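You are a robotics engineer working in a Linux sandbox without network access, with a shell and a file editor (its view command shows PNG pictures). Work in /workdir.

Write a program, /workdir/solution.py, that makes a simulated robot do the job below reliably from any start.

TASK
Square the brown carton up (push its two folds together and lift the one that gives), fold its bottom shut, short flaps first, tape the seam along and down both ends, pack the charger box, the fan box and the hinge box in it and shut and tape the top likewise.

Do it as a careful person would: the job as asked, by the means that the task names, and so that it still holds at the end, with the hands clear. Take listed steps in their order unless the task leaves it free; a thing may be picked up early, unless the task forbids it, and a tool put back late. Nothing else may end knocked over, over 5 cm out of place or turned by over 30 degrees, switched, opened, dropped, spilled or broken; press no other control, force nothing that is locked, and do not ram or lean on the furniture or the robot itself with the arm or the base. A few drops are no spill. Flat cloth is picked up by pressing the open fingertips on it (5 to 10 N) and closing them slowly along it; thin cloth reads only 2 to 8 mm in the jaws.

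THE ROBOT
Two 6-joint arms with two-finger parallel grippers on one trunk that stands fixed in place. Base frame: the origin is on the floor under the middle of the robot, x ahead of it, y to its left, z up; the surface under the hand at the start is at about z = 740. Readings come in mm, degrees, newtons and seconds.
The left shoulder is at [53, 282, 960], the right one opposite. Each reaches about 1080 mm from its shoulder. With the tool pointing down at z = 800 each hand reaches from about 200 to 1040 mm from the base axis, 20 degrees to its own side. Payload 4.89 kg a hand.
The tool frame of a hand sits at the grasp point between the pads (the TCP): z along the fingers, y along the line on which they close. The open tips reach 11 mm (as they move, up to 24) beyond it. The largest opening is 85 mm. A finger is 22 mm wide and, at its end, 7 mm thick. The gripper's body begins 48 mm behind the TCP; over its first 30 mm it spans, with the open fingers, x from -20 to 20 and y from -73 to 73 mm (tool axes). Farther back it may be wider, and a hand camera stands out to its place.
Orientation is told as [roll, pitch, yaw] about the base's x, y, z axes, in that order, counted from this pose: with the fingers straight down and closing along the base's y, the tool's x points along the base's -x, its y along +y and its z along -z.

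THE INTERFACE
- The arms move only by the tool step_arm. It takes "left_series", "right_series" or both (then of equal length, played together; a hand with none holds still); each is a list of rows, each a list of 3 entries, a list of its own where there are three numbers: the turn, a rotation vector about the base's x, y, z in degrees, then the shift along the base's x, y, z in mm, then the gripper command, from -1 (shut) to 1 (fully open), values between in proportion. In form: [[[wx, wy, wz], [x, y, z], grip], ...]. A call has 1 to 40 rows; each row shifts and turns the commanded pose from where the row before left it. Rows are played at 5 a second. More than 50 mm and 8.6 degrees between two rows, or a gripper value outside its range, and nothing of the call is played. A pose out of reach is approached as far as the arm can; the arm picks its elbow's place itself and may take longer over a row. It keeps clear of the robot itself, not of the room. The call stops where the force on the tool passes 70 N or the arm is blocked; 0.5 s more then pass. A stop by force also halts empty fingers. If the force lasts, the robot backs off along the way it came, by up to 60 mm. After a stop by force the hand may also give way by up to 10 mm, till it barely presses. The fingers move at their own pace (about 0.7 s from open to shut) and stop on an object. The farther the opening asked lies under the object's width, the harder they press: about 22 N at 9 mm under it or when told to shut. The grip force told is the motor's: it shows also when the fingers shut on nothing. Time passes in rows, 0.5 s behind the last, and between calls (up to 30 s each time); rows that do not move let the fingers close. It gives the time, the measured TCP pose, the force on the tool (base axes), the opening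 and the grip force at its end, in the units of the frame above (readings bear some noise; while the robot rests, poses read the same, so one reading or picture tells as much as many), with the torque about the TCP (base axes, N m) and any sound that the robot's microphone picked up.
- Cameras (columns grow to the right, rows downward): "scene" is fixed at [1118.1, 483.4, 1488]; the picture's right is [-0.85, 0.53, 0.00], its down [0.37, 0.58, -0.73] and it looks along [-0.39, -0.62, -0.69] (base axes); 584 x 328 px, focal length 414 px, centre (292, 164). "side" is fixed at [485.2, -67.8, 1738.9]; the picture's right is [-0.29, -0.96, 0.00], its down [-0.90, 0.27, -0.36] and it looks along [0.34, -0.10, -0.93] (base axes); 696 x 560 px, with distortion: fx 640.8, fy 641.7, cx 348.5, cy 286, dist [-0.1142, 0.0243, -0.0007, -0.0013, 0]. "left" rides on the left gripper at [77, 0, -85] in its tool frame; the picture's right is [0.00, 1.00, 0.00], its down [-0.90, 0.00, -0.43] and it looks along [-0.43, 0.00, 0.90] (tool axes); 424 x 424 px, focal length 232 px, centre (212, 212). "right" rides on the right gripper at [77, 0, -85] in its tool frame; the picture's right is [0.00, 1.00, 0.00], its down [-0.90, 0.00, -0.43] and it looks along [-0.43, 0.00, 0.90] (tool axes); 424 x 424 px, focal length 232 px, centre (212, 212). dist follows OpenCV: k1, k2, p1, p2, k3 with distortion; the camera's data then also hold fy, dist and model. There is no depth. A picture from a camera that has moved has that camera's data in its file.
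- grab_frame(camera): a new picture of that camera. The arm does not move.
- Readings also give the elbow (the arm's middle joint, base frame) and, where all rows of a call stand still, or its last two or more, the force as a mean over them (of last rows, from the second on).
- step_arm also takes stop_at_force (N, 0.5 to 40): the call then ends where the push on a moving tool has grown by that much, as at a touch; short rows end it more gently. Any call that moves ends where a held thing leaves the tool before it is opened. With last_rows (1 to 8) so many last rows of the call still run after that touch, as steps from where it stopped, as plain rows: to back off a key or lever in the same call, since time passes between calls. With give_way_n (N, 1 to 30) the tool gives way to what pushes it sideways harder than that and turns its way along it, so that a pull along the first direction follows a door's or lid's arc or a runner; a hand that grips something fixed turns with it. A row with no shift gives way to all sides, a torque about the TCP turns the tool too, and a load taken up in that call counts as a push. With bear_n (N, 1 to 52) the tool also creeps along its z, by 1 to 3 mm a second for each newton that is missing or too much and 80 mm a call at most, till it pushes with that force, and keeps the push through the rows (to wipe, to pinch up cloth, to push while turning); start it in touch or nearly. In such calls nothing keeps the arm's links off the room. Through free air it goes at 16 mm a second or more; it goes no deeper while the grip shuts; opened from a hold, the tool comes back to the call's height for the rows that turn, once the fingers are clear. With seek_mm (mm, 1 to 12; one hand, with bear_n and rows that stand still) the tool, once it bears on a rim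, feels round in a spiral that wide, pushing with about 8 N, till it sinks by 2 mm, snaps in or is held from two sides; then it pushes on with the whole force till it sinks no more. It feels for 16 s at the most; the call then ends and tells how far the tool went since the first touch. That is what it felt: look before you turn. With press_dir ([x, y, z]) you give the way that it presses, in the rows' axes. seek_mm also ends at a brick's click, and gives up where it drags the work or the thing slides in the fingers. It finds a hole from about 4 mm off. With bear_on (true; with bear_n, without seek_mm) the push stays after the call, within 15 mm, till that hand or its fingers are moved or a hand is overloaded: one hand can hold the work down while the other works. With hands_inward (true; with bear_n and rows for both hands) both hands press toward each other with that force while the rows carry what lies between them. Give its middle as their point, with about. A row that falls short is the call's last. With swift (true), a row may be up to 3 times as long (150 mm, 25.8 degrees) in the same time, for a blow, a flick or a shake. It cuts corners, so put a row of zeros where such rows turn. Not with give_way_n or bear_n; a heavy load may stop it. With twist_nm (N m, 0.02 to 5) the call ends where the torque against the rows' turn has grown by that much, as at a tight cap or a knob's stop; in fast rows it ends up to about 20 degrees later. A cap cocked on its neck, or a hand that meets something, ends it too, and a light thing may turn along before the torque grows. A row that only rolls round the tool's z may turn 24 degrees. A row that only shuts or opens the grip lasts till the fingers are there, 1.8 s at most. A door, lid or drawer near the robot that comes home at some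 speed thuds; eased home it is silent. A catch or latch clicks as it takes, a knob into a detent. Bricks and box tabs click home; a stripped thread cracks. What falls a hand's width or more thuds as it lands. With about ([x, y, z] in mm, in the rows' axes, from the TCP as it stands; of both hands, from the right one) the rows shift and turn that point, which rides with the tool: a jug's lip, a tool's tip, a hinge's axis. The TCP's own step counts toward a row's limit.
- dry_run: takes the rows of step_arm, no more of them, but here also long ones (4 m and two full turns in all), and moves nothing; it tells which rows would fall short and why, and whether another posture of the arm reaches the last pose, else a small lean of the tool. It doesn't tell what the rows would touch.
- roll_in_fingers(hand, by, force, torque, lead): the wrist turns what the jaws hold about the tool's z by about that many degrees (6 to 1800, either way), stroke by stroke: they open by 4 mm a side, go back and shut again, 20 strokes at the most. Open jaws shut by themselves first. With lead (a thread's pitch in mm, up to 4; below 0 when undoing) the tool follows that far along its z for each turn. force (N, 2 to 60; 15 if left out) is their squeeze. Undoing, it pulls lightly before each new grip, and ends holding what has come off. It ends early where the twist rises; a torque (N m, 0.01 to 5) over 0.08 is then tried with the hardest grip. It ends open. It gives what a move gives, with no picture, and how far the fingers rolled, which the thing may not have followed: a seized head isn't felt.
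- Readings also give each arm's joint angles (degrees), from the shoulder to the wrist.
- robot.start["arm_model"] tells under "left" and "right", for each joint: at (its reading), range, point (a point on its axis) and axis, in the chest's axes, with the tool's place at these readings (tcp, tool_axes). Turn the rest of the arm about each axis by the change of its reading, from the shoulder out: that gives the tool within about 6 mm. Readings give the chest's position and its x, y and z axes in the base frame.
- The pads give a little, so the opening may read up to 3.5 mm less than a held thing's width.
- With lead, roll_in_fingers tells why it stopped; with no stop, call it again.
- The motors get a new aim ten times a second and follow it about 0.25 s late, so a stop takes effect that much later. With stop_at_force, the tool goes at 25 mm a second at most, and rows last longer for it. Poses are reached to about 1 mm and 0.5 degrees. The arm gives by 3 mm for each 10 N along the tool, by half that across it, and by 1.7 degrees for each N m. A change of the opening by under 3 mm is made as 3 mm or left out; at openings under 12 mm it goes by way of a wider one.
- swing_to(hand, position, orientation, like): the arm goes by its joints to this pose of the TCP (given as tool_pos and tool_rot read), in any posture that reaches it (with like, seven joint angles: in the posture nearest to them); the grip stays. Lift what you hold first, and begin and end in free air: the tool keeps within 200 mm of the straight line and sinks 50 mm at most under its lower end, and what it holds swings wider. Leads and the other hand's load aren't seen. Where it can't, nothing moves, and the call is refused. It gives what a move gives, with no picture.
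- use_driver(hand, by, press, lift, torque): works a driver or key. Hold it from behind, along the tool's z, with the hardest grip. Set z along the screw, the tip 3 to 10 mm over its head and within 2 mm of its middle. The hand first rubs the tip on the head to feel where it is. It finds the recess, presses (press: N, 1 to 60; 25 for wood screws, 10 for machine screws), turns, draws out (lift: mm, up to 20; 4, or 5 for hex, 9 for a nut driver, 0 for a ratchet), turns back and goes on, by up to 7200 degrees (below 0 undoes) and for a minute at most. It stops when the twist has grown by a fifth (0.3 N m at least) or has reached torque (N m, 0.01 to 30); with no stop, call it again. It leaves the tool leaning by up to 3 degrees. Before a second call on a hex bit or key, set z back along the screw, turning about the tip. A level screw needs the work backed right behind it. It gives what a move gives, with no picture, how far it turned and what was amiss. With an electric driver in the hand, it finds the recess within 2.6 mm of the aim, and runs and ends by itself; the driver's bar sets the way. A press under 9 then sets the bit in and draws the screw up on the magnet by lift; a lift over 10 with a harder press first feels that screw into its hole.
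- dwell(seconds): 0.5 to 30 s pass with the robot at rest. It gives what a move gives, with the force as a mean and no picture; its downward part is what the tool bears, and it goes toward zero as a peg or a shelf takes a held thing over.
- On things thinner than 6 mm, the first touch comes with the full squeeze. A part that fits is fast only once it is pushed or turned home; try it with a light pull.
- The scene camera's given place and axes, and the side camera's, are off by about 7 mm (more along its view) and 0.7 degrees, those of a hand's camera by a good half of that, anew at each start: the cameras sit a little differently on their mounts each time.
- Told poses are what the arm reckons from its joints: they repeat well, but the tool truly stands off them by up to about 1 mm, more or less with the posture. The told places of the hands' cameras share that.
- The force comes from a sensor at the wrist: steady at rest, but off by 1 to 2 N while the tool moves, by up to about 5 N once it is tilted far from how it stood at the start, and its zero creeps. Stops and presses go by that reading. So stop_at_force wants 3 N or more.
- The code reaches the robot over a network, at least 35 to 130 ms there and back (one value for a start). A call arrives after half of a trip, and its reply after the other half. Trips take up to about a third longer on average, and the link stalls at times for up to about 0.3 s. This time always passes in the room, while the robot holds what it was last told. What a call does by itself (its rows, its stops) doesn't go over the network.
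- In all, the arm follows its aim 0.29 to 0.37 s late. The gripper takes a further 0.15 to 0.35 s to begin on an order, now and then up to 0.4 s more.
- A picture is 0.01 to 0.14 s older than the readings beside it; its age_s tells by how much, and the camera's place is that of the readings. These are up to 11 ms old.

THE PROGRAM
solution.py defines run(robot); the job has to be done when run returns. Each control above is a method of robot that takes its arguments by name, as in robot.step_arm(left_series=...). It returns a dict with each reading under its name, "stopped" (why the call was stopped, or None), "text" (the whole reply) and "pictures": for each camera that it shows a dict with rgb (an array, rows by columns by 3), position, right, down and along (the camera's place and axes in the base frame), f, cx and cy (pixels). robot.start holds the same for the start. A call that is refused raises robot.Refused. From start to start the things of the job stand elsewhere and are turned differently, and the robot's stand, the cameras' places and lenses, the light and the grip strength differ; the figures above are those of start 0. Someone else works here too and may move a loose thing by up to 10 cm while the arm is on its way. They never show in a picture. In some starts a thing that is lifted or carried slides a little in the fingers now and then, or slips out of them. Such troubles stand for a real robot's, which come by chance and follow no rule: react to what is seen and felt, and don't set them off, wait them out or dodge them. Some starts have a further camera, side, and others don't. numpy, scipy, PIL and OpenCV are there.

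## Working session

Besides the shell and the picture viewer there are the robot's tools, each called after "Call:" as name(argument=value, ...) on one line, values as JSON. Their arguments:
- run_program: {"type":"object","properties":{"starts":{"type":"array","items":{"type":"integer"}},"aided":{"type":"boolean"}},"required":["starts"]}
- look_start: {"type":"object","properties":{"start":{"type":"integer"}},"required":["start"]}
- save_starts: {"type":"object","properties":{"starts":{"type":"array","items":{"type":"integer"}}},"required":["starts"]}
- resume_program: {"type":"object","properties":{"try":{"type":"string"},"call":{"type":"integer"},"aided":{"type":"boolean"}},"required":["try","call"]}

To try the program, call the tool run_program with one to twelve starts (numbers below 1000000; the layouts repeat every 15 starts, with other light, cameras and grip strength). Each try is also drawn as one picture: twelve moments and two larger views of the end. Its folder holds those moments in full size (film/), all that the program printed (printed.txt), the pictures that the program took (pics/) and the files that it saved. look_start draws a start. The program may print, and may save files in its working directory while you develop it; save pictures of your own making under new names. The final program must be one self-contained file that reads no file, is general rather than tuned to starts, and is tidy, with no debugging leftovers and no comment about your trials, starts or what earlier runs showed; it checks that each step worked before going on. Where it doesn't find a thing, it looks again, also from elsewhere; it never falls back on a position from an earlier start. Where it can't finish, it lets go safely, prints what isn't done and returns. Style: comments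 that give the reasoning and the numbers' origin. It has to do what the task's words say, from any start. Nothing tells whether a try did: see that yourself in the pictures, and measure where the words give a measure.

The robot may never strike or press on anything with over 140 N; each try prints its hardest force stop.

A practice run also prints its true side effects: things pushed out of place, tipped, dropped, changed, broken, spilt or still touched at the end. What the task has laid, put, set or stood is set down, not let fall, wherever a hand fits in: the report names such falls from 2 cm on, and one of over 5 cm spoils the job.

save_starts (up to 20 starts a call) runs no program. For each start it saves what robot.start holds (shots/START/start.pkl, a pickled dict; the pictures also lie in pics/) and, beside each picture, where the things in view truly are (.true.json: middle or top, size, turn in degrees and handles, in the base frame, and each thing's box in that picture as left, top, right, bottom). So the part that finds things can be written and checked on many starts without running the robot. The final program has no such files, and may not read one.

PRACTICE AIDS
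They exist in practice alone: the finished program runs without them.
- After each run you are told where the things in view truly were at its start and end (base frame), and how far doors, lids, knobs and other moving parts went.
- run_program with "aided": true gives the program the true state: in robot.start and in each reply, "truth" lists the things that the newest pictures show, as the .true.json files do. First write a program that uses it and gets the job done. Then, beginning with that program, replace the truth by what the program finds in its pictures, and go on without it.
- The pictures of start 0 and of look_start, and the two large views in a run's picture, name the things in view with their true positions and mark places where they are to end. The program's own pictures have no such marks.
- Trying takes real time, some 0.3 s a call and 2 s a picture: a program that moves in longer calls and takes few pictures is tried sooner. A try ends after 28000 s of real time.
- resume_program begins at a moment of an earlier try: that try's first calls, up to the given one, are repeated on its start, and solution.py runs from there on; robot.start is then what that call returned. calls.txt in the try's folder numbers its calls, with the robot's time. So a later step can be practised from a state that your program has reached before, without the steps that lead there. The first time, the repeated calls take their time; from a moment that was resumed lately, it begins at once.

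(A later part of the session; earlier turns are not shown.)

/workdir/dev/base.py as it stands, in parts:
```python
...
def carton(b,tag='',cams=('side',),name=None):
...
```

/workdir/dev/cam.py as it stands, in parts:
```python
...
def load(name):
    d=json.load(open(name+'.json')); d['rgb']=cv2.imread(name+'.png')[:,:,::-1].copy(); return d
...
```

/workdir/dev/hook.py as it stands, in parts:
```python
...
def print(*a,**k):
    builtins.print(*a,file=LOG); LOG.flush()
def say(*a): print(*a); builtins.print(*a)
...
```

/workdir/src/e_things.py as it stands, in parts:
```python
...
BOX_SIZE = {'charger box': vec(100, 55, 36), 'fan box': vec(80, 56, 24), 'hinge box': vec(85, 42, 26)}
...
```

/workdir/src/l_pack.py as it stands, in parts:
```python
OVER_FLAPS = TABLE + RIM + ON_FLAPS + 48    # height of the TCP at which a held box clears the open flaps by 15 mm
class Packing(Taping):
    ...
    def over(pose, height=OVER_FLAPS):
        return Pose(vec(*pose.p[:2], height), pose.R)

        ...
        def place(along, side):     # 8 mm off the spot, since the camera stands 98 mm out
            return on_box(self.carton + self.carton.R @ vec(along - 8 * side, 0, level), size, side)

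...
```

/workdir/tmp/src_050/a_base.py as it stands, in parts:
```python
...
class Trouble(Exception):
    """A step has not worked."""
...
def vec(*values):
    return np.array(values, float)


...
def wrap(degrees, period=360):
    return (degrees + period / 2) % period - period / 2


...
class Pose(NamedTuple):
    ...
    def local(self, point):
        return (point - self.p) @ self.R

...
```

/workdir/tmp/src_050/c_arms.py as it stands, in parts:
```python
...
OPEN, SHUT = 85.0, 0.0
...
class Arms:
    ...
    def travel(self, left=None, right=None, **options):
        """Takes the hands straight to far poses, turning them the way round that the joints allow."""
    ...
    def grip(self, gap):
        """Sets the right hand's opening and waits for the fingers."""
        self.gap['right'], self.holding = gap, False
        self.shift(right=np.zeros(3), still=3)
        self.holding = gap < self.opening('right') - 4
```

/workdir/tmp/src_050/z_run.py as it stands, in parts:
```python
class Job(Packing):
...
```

```bash
cd /workdir; cat dev/build.py dev/hook.py; sed -n 60,130p dev/mock.py
```

```text
#!/usr/bin/env python3
"""build.py [--state runs/X/state_N.pkl] [--last N] [--trace] [--final] [extra.py]"""
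import sys,glob,base64,re,pickle,py_compile
a=sys.argv[1:]; opt=lambda k,d=None:a[a.index(k)+1] if k in a else d
s=''.join(open(f).read() for f in sorted(glob.glob('/workdir/src/*.py')))
if '--final' not in a:
    s+=open('/workdir/dev/hook.py').read(); st=opt('--state')
    s+=f"STATE={base64.b64encode(open(st,'rb').read()) if st else None!r}\nFIRST={int(opt('--first',(re.findall(r'state_([0-9]+)',st) or [0])[0])) if st else 0}\nLAST={opt('--last',99)}\nTRACE={'--trace' in a}\n"
    if st: print('resume at call',pickle.load(open(st,'rb'))['n'])
    for f in a:
        if f.endswith('.py'): s+=open(f).read()
open('/workdir/solution.py','w').write(s); py_compile.compile('/workdir/solution.py',doraise=True); print('built',s.count('\n'),'lines')


# ======== development harness (not part of the final program)
import sys, pickle, base64, json, os, traceback, builtins
np.set_printoptions(precision=1, suppress=True, linewidth=200)
LOG=open('log.txt','w')
def print(*a,**k):
    builtins.print(*a,file=LOG); LOG.flush()
def say(*a): print(*a); builtins.print(*a)
LOOSE=('charger box','fan box','hinge box','red tape gun')
class Tap:
    def __init__(s, robot, n0): s.r=robot; s.all={}; s.n=n0; s.truth={}; s.t=robot.start.get('t',0); s.start=robot.start; s.Refused=robot.Refused; s.last={}; s.take(robot.start)
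    def take(s,o):
        s.truth={t['name']:t for t in o.get('truth') or []}; s.all.update(s.truth)
        for n in LOOSE:
            t=s.truth.get(n)
            if t:
                v=vec(*t['centre'],t['yaw'],t.get('tilt',0))
                if n in s.last and np.abs(v-s.last[n]).max()>5: print(f'   #{s.n} MOVED {n} {s.last[n]} > {v}')
                s.last[n]=v
    def __getattr__(s, name):
        f=getattr(s.r,name)
        def call(**k):
            s.n+=1; o=f(**k); s.t=o.get('t',s.t)
            if name=='grab_frame': s.take(o); s.pic=o['pictures'][k['camera']]
            for l in o.get('text','').split('\n'):
                if l and not l.startswith(('t:','left_','right_','chest','stops so','left joints','right joints','stopped','truth','taken')) and len(l)<250 and (TRACE or set(l.replace(',',' ').split())-{'heard:','rip'}): print(f'   #{s.n} >>',l)
            if o.get('stopped') and 'as was asked' not in o['stopped']: print(f'   #{s.n} STOP',o['stopped'][:110])
            if name=='step_arm':
                who=[f.name for f in traceback.extract_stack()[::-1][1:8] if f.name not in('move','travel','shift','approach','clasp_move','g','look')][0]
                fr=sys._getframe()
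                while fr and fr.f_code.co_name!='press': fr=fr.f_back
                with contextlib.suppress(Exception): L=fr.f_locals; who=f"press {L['point'][0]:.0f},{L['point'][2]-RIM:.0f} e{L['error'][::2]} f{(vec(*o['right_ft_force'])-[np.interp(L['rise'],L['rises'],q) for q in np.transpose(L['idle'])])@L['middle'].R}"
                builtins.print(f"#{s.n} t{s.t:.0f} {who}",*[f"{h[0]}{vec(*o[h+'_tool_pos'])} F{vec(*o[h+'_ft_force'])} g{o[h+'_finger_gap']:.0f}" for h in HANDS if h+'_series' in k],'T' if o['stopped'] else '',*re.findall('heard: (.*)',o['text']),file=TR); TR.flush()
            return o
        return call
TR=open('trace.txt','w')
def P(p): return 'None' if p is None else f'({p.p[0]:.0f},{p.p[1]:.0f},{p.yaw:.1f})'
def peek(job,tag='',cams=('scene',)):
    r=job.robot; T={}
    for c in cams:
        try: r.grab_frame(camera=c); T.update(r.truth)
        except r.Refused: pass
    print(f'  <{tag}> #{r.n} t{r.t:.0f}',carton_state(T))
    return T
def carton_state(T):
    s=''; t=T.get('brown carton')
    if t: s+=f"c{t['centre']} yaw{t['yaw']} tilt{t['tilt']} "
    for n,t in sorted(T.items()):
        if n.startswith('brown carton ') and 'now' in t: s+=''.join(w[0] if w!='back' else 'k' for w in n.split()[2:])+f"={t['now']:.0f} "
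    return s
def spy(name,show):
    f=globals()[name]
    def g(*a,**k):
        out=f(*a,**k); s=show(a,out)
        if s: print(f'   #{ROBOT.n} {name}',s)
        return out
    globals()[name]=g
def truth_middle():
    T=ROBOT.truth; f,k=T.get('brown carton'),T.get('brown carton back wall')
    return f"true {(vec(*f['centre'])+vec(*k['centre']))/2} yaw {f['yaw']} k{k.get('now')}" if f and k else f"true front {f['centre']} {f['yaw']}" if f else ''
spy('search_bench',lambda a,o:f'{a[1].colour} {P(o[0])} q{o[1]:.2f}')
spy('fit_on_bench',lambda a,o:traceback.extract_stack()[-3].name!='<genexpr>' and f'{a[1].colour} {P(o[0])} q{o[1]:.2f}')
spy('fit_carton',lambda a,o:f'{"SL"[not a[1][0]]}{a[1][1][0]:d}{a[1][1][1]:d}{"a"*a[1][2]} {P(o[0])} skew{o[1]:.1f} q{o[2]:.2f} {truth_middle()}')
_fit=View.fit
def _f(v,*a):
    o=_fit(v,*a)
    if traceback.extract_stack()[-2].name.endswith('in_hand'): print(f'   #{ROBOT.n} in hand',o[0],round(o[1],2))
    return o
View.fit=_f
def save(job,name):
    d={k:v for k,v in job.__dict__.items() if k not in('robot','arms','last_view') and not callable(v)}
    def plain(v):
        if isinstance(v,Pose): return ('Pose',v.p,v.R)
        if isinstance(v,Stance): return ('Stance',*v)
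        return {k:plain(x) for k,x in v.items()} if isinstance(v,dict) else v
    pickle.dump(plain(dict(job=d,gap=job.arms.gap,aim=job.arms.aim,holding=job.arms.holding,n=job.robot.n)),open(f'state_{name}.pkl','wb'))
    print(f'== {name} #{job.robot.n} t{job.robot.t:.0f} carton {P(job.carton)}')
def restore(job,d):
    def rich(v):
        if isinstance(v,tuple) and isinstance(v[0],str): return globals()[v[0]](*v[1:])
        return {k:rich(x) for k,x in v.items()} if isinstance(v,dict) else v
    d=rich(d); job.__dict__.update(d['job']); job.arms.gap=d['gap']; job.arms.aim=d['aim']; job.robot.n=d['n']; job.arms.holding=d.get('holding',False)
def run(robot):
    global ROBOT
    ROBOT=Tap(robot,0); job=Job(ROBOT); steps=job.steps(); first=0
    if STATE: restore(job,pickle.loads(base64.b64decode(STATE))); first=FIRST
    def loud(name,step):
        def g():
            try: step()
            except (Trouble,robot.Refused) as e:
                say(f'!! {name}: {str(e)[:70]} #{ROBOT.n}','<'.join(f.name for f in traceback.extract_tb(e.__traceback__)[::-1][:3])); peek(job,'trouble',('scene','side')); raise
        return g
    if 'experiment' in globals(): return experiment(job)
    for i,(what,step) in list(enumerate(steps))[first:LAST]:
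        if not job.do(what,loud(what,step)): return say('FAILED',what)
        save(job,str(i+1))
    say('DONE')
def watch(*names,cams=('scene',),before=False):
    for n in names:
        def mk(f,n=n):
            def g(job,*a,**k):
                if before: peek(job,'pre '+n,cams)
                o=f(job,*a,**k); peek(job,n,cams); return o
            return g
        setattr(Job,n,mk(getattr(Job,n)))
def guntruth(job,tag):
    T=peek(job,tag,('scene','side','left','right')); t=T.get('red tape gun'); a=job.arms.pose('right')
    if t:
        hd=a.local(vec(*t['handles'][0])); u=a.local(vec(*t['centre']))-hd; psi=np.degrees(np.arctan2(u[0],u[2])); L=tilted(Z,X,psi)
        print('  gun true',vec(psi,-hd@L,-hd@np.cross(L,-Y)),'y',round(hd[1],1),u,job.arms.opening('right'))
            d=boxd(C,(s.job.edge,-800,0),(1300,900,740))
            if d<4: s.note('table '+h,d)
            d=boxd(C,(s.job.back,-480,0),(1300,-120,800))
            if d<4: s.note('leaflet '+h,d)
            for n,b in s.job.boxes.items():
                if s.job.arms.holding and not gun or 'take_box' in callers(2) and h=='right': continue
                d=boxd(C,BOX_SIZE[n]*(-.5,-.5,0),BOX_SIZE[n]*(.5,.5,1),b)
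                if d<4: s.note(f'{n} {h}',d)
class Mock(Job):
    def survey(s): pass
    def look(s,hand,pose=None,**o):
        if pose is not None: s.arms.travel(**{hand:pose},**o)
        s.robot.t+=2; s.last_view=type('V',(),dict(without=lambda s,p:s,tool=s.arms.pose(hand)))(); return s.last_view
    def find(s,name,shape,hand,poses,view=None,**k):
        if view is None: s.look(hand,[p for p in poses if reaches(hand,p)][0])
        return s.carton if 'carton' in name else (s.gun_place or s.gun) if 'gun' in name else s.boxes[name]
    def carton_in(s,view,stance,skew=0): 
        return s.carton,0,0.9+0.05*(stance==s.stance)
    def release_long_flaps(s): super().release_long_flaps(); s.stance=s.stance.with_top(True,True)
    def see_gun_in_hand(s): return gun_in_hand()
    def seam_is_taped(s): s.see_carton(s.stance); return True
    def is_packed(s,n): s.see_carton(PACKING); return True
    def let_go(s): print([f.name for f in traceback.extract_tb(sys.exc_info()[2])]); raise SystemExit
def fit_on_bench(view,shape,guess,l=None): return guess,1
def force(a,hand):
    f=sys._getframe(1); L=f.f_locals
    if f.f_code.co_name=='press': return L['outward']*L['wanted']
    if f.f_code.co_name=='clasp' and 'half' in L: return L['middle'].R[:,0]*(8 if hand=='right' else -8)
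    return np.zeros(3)
Arms.force=force
_shift=Arms.shift
def shift(a,left=None,right=None,**o):
    if 'bear_n' in o:
        L=sys._getframe(1).f_locals; L['self'].boxes[L['name']]=L['goal']; a.robot.log.append(f"drag {L['name'][:3]} {L['box'].p[:2]}>{L['goal'].p[:2]}")
    return _shift(a,left,right,**o)
Arms.shift=shift
def mock(i,lay=None):
    L=lay or LAY[i]; r=MockRobot(); j=Mock(r); r.job=j; r.log=[]
    px,py=(L['plug'] or ((886,160) if L['c'][0]>800 else (836,160)))[:2]
    j.edge=L['edge']; j.back=j.edge+385; r.wall=-797+py-160
    x,y,yaw=L['c']; j.carton=Pose.placing(vec(110,0,0),vec(x,y,TABLE),turn(Z,yaw))
    j.gun=Pose.level(*(L['gun'] or (j.edge+125,-600+(py-160),5)))
    j.gun_yaw=j.gun.yaw
    j.boxes={n:Pose.level(*L[k]) for n,k in (('charger box','ch'),('fan box','fan'),('hinge box','hinge'))}; j.row=np.mean([b.p[1] for b in j.boxes.values()])
    s=''
    try:
        for name,step in j.steps():
            j.do(name,step); s+=f' {j.carton.p[0]:.0f},{j.carton.p[1]:.0f},{j.carton.yaw:.0f}' if name[:5] in('squar','stand','turni','movin') else ''
    except SystemExit: s+=' FAILED'
    print(i,f't{r.t:.0f}',s,*r.log)
    for k,v in r.notes.items(): print('     ',k,round(v))
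if __name__=='__main__':
    for i in map(int,filter(str.isdigit,sys.argv[1:])): mock(i)
```

```bash
cd /workdir; sed -i 's/    def is_packed(s,n): s.see_carton(PACKING); return True/    def seen_in_carton(s,n): s.see_carton(PACKING); return 0.0/' dev/mock.py
(OMP_NUM_THREADS=1 python3 dev/mock.py 0 1 2 3 4 5 6 7 > tmp/mock_a.txt 2>&1 &) ; (OMP_NUM_THREADS=1 python3 dev/mock.py 8 9 10 11 12 13 14 > tmp/mock_b.txt 2>&1 &)
for d in runs/052_start3[0-3]; do echo $d; grep -c . $d/log.txt; done; sed -n 1,60p runs/052_start33/log.txt | cut -c1-170
```

```text
runs/052_start30
151
runs/052_start31
130
runs/052_start32
126
runs/052_start33
136
   #5 search_bench brown (858,-78,-115.0) q0.98
   #5 search_bench red (757,-655,12.7) q0.93
   #5 search_bench white (688,29,22.5) q0.98
   #5 search_bench blue (859,14,147.5) q0.76
   #5 search_bench yellow (1007,53,25.2) q0.76
== 1 #5 t4 carton (858,-78,-115.0)
   #14 search_bench brown (714,-118,-80.0) q0.98
   #39 fit_carton L00 (735,-236,-80.2) skew-0.8 q0.97 
== 2 #39 t102 carton (735,-236,-80.2)
   #52 fit_carton S00 (728,-251,-79.7) skew-0.9 q0.86 true [ 725.5 -250.5  866. ] yaw -80.0 k90.2
   #52 fit_carton L00 (777,-248,-80.1) skew-7.3 q0.23 true [ 725.5 -250.5  866. ] yaw -80.0 k90.2
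   #65 fit_carton S00 (720,-233,-42.3) skew0.1 q0.86 true [ 717.5 -233.   866. ] yaw -42.0 k90.3
== 3 #65 t168 carton (720,-233,-42.3)
  <tuck_short_flaps> #73 t192 c[669.0, -292.0, 866.0] yaw-42.0 tilt90 kbf=0 ktf=0 kw=91 fbf=0 ftf=0 lbf=97 ltf=0 lw=89 rbf=92 rtf=-0 rw=89 
   #85 fit_carton S01a (730,-231,-41.2) skew0.0 q0.92 true [ 726.5 -230.   866. ] yaw -41.0 k91.1
   #85 fit_carton S01 (729,-230,-41.6) skew0.0 q0.86 true [ 726.5 -230.   866. ] yaw -41.0 k91.1
   #85 fit_carton S00 (718,-242,-40.8) skew-43.4 q0.28 true [ 726.5 -230.   866. ] yaw -41.0 k91.1
   #92 fit_carton S01 (726,-227,-41.7) skew0.0 q0.93 true [ 727.5 -231.   866. ] yaw -41.0 k91.1
== 4 #92 t232 carton (726,-227,-41.7)
   #95 search_bench red (754,-656,12.9) q0.87
   #110 MOVED red tape gun [ 841. -618.  769.   13.    0.] > [ 898. -380. 1114.  138.   90.]
   #110 in hand [46.9 37.   0.8 -1.7] 0.99
   #124 MOVED red tape gun [ 898. -380. 1114.  138.   90.] > [ 799. -289. 1076.  -37.   90.]
   #124 in hand [46.5 37.4  0.2 -0.8] 0.99
   #126 STOP stopped in row 1 (left hand): the held thing left the tool; the commanded pose is now the measured one
   #138 MOVED red tape gun [ 799. -289. 1076.  -37.   90.] > [ 595. -107. 1056.  -42.   90.]
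   #138 in hand [46.7 37.6  0.4 -0.4] 0.99
   #149 >> heard: snap
   #156 MOVED red tape gun [ 595. -107. 1056.  -42.   90.] > [ 704. -398. 1161.   10.    0.]
   #156 in hand [46.6 36.5  1.2 -1.3] 0.99
   #163 MOVED red tape gun [ 704. -398. 1161.   10.    0.] > [ 846. -622.  769.    3.    0.]
   #163 search_bench red (753,-645,2.8) q0.88
   #167 fit_carton S01a (733,-232,-41.3) skew0.0 q0.91 true [ 729.  -230.5  866. ] yaw -41.0 k91.1
   #167 fit_carton S01 (731,-230,-41.3) skew0.0 q0.97 true [ 729.  -230.5  866. ] yaw -41.0 k91.1
   #167 fit_carton S00 (716,-236,-40.3) skew-43.8 q0.29 true [ 729.  -230.5  866. ] yaw -41.0 k91.1
== 5 #167 t398 carton (731,-230,-41.3)
   #186 fit_carton L01 (726,-249,-79.6) skew0.0 q0.97 true [ 725.5 -250.   818.5] yaw -80.0 k91.1
   #186 fit_carton S01 (684,-265,-79.9) skew0.0 q0.73 true [ 725.5 -250.   818.5] yaw -80.0 k91.1
   #199 fit_carton S10 (728,-249,-80.4) skew0.0 q0.95 true [ 725.5 -249.5  792. ] yaw -81.0 k91.0
   #199 fit_carton L01 (775,-239,-80.9) skew0.0 q0.69 true [ 725.5 -249.5  792. ] yaw -81.0 k91.0
== 6 #199 t478 carton (728,-249,-80.4)
   #202 search_bench white (688,28,22.3) q0.98
   #205 fit_on_bench white (687,29,22.2) q0.97
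   #212 MOVED charger box [ 686.   28.  758. -158.    0.] > [ 734. -290. 1109.  100.    0.]
   #212 fit_carton S10 (727,-252,-79.8) skew0.0 q0.94 true [ 725.5 -249.5  792. ] yaw -81.0 k91.0
   #221 MOVED charger box [ 734. -290. 1109.  100.    0.] > [ 728. -258.  766.  100.    0.]
   #221 fit_carton S10 (727,-249,-80.5) skew0.0 q0.93 true [ 725.5 -249.5  792. ] yaw -81.0 k91.0
   #221 fit_on_bench white (728,-258,-79.7) q0.93
== 7 #221 t528 carton (727,-249,-80.5)
   #224 search_bench blue (858,14,146.5) q0.77
   #234 MOVED fan box [855.  14. 752. -34.   0.] > [799.  -3. 752. -26.   0.]
   #234 search_bench blue (803,-3,155.2) q0.81
   #237 fit_on_bench blue (801,-3,153.8) q0.85
   #244 MOVED fan box [799.  -3. 752. -26.   0.] > [ 735. -290. 1103.  -80.    0.]
   #244 fit_carton S10 (726,-252,-79.8) skew0.0 q0.93 true [ 725.5 -249.5  792. ] yaw -81.0 k91.0
   #253 MOVED fan box [ 735. -290. 1103.  -80.    0.] > [ 727. -257.  795.  -80.    0.]
   #253 fit_carton S10 (727,-249,-80.5) skew0.0 q0.93 true [ 725.5 -249.5  792. ] yaw -81.0 k91.0
   #253 fit_on_bench blue (729,-257,-79.9) q0.91
== 8 #253 t593 carton (727,-249,-80.5)
   #256 search_bench yellow (1007,53,25.1) q0.77
```

```bash
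cd /workdir; cat > tmp/e_drop.py <<'EOF'

# dev only: lets one box fall over the carton, to exercise the recovery
_sbd=Job.set_box_down
def _drop(job,place,size,leeway=0.0):
    a=job.arms; key=int(abs(job.robot.start['right_tool_pos'][0])*10+abs(job.robot.start['left_tool_pos'][1])*10)
    rng=np.random.default_rng(key); which=int(rng.integers(3))
    if not getattr(job,'dropped',False) and np.allclose(size,list(BOX_SIZE.values())[which]) and np.linalg.norm((place.p-job.carton.p)[:2])<60:
        job.dropped=True; off=job.carton.R@vec(rng.uniform(-45,45),rng.uniform(-15,15),0); h=rng.choice([OVER_FLAPS+10,OVER_FLAPS+10,1040])
        a.travel(right=job.over(place+off,h)); a.grip(OPEN); say('dropped',which,job.carton.R.T@off,h)
        raise Trouble('dev drop')
    return _sbd(job,place,size,leeway)
Job.set_box_down=_drop
_sic=Job.seen_in_carton
def _s(job,name):
    o=_sic(job,name); print('   seen_in_carton',name,o); return o
Job.seen_in_carton=_s
_bb=Job.bring_back_to_work
def _b(job):
    if not job.attempt:
        T=job.robot.all
        say('packed',job.jumble,[(n[:3],job.carton.local(vec(*T[n]['centre'])).round().tolist(),round(wrap(T[n]['yaw']-job.carton.yaw,180)),T[n].get('tilt')) for n in BOX_SIZE if n in T])
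    return _bb(job)
Job.bring_back_to_work=_b
EOF
sleep 480; cat tmp/mock_a.txt tmp/mock_b.txt
```

```text
Trouble in taping the bottom: the fingers have missed the tape gun.
['do', 'tape', 'take_gun', 'grip_gun']
0 t231  733,-239,-80 715,-230,-42 FAILED
Trouble in taping the bottom: the fingers have missed the tape gun.
['do', 'tape', 'take_gun', 'grip_gun']
1 t231  734,-309,-80 715,-270,-38 FAILED
Trouble in taping the bottom: the fingers have missed the tape gun.
['do', 'tape', 'take_gun', 'grip_gun']
2 t231  731,-240,-80 718,-230,-42 FAILED
Trouble in taping the bottom: the fingers have missed the tape gun.
['do', 'tape', 'take_gun', 'grip_gun']
3 t234  733,-239,-80 715,-230,-42 FAILED
Trouble in taping the bottom: the fingers have missed the tape gun.
['do', 'tape', 'take_gun', 'grip_gun']
4 t232  768,-239,-80 770,-230,-42 FAILED
Trouble in taping the bottom: the fingers have missed the tape gun.
['do', 'tape', 'take_gun', 'grip_gun']
5 t232  754,-239,-80 756,-230,-42 FAILED
Trouble in taping the bottom: the fingers have missed the tape gun.
['do', 'tape', 'take_gun', 'grip_gun']
6 t236  730,-251,-88 715,-230,-42 FAILED
Trouble in taping the bottom: the fingers have missed the tape gun.
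['do', 'tape', 'take_gun', 'grip_gun']
7 t234  734,-239,-80 716,-230,-42 FAILED
Trouble in taping the bottom: the fingers have missed the tape gun.
['do', 'tape', 'take_gun', 'grip_gun']
8 t231  762,-239,-80 764,-230,-42 FAILED
      wall grip_gun<take_gun 12
      wall grip<grip_gun 12
Trouble in taping the bottom: the fingers have missed the tape gun.
['do', 'tape', 'take_gun', 'grip_gun']
9 t232  764,-239,-80 766,-230,-42 FAILED
Trouble in taping the bottom: the fingers have missed the tape gun.
['do', 'tape', 'take_gun', 'grip_gun']
10 t231  753,-260,-84 754,-230,-42 FAILED
Trouble in taping the bottom: the fingers have missed the tape gun.
['do', 'tape', 'take_gun', 'grip_gun']
11 t231  734,-239,-80 715,-230,-42 FAILED
Trouble in taping the bottom: the fingers have missed the tape gun.
['do', 'tape', 'take_gun', 'grip_gun']
12 t232  734,-239,-80 715,-230,-42 FAILED
Trouble in taping the bottom: the fingers have missed the tape gun.
['do', 'tape', 'take_gun', 'grip_gun']
13 t233  734,-249,-80 718,-230,-42 FAILED
Trouble in taping the bottom: the fingers have missed the tape gun.
['do', 'tape', 'take_gun', 'grip_gun']
14 t231  734,-279,-80 716,-250,-38 FAILED
```

```bash
cd /workdir; grep -n "take_gun\|finger_gap" dev/mock.py | cut -c1-260; python3 dev/build.py tmp/e_drop.py; python3 - <<'EOF'
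import pickle,numpy as np,glob
for f in sorted(glob.glob('/workdir/shots/*/start.pkl'))[:4]:
    s=pickle.load(open(f,'rb')); key=int(abs(s['right_tool_pos'][0])*10+abs(s['left_tool_pos'][1])*10); print(f,key,np.random.default_rng(key).integers(3))
EOF
```

```text
18:            o[h+'_ft_force']=np.zeros(3); o[h+'_finger_gap']=s.g[h]; o[h+'_joint angles']=np.insert(s.q[h],2,0)
39:            if 'take_gun' in c: s.w=21
built 1836 lines
/workdir/shots/0/start.pkl 9167 2
/workdir/shots/1/start.pkl 5447 1
/workdir/shots/10/start.pkl 7611 1
/workdir/shots/11/start.pkl 6508 2
```

```bash
cd /workdir; sed -i "s/if 'take_gun' in c: s.w=21/if 'take_gun' in c or 'grip_gun' in c: s.w=21/" dev/mock.py; sed -n 30,45p dev/mock.py | cut -c1-200
(OMP_NUM_THREADS=1 python3 dev/mock.py 0 1 2 3 4 5 6 7 > tmp/mock_a.txt 2>&1 &) ; (OMP_NUM_THREADS=1 python3 dev/mock.py 8 9 10 11 12 13 14 > tmp/mock_b.txt 2>&1 &) ; rm -rf tmp/src_055; cp -r src tmp/src_055
```

```text
                q=joints_for(h,s.P[h])
                if q is None: s.note('UNREACHABLE '+h,-1)
                else:
                    if np.abs(q-s.q[h]).max()>60: s.note('JUMP '+h,-np.abs(q-s.q[h]).max())
                    s.q[h]=q
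            s.t+=max(.2,d/25 if stop_at_force else 0)
            if i%3==0 or i==n-1: s.check()
        if s.job and callers(1)=='grip':
            c=callers(2); j=s.job
            if 'take_gun' in c or 'grip_gun' in c: s.w=21
            elif 'take_box' in c: s.w=s.g['right']+5
            else: s.w=0
        s.g['right']=max(s.g['right'],getattr(s,'w',0))
        return s.read('as was asked' if expect else None)
    def check(s):
        A,B=[balls(h,s.P[h],s.g[h]) for h in HANDS]
```

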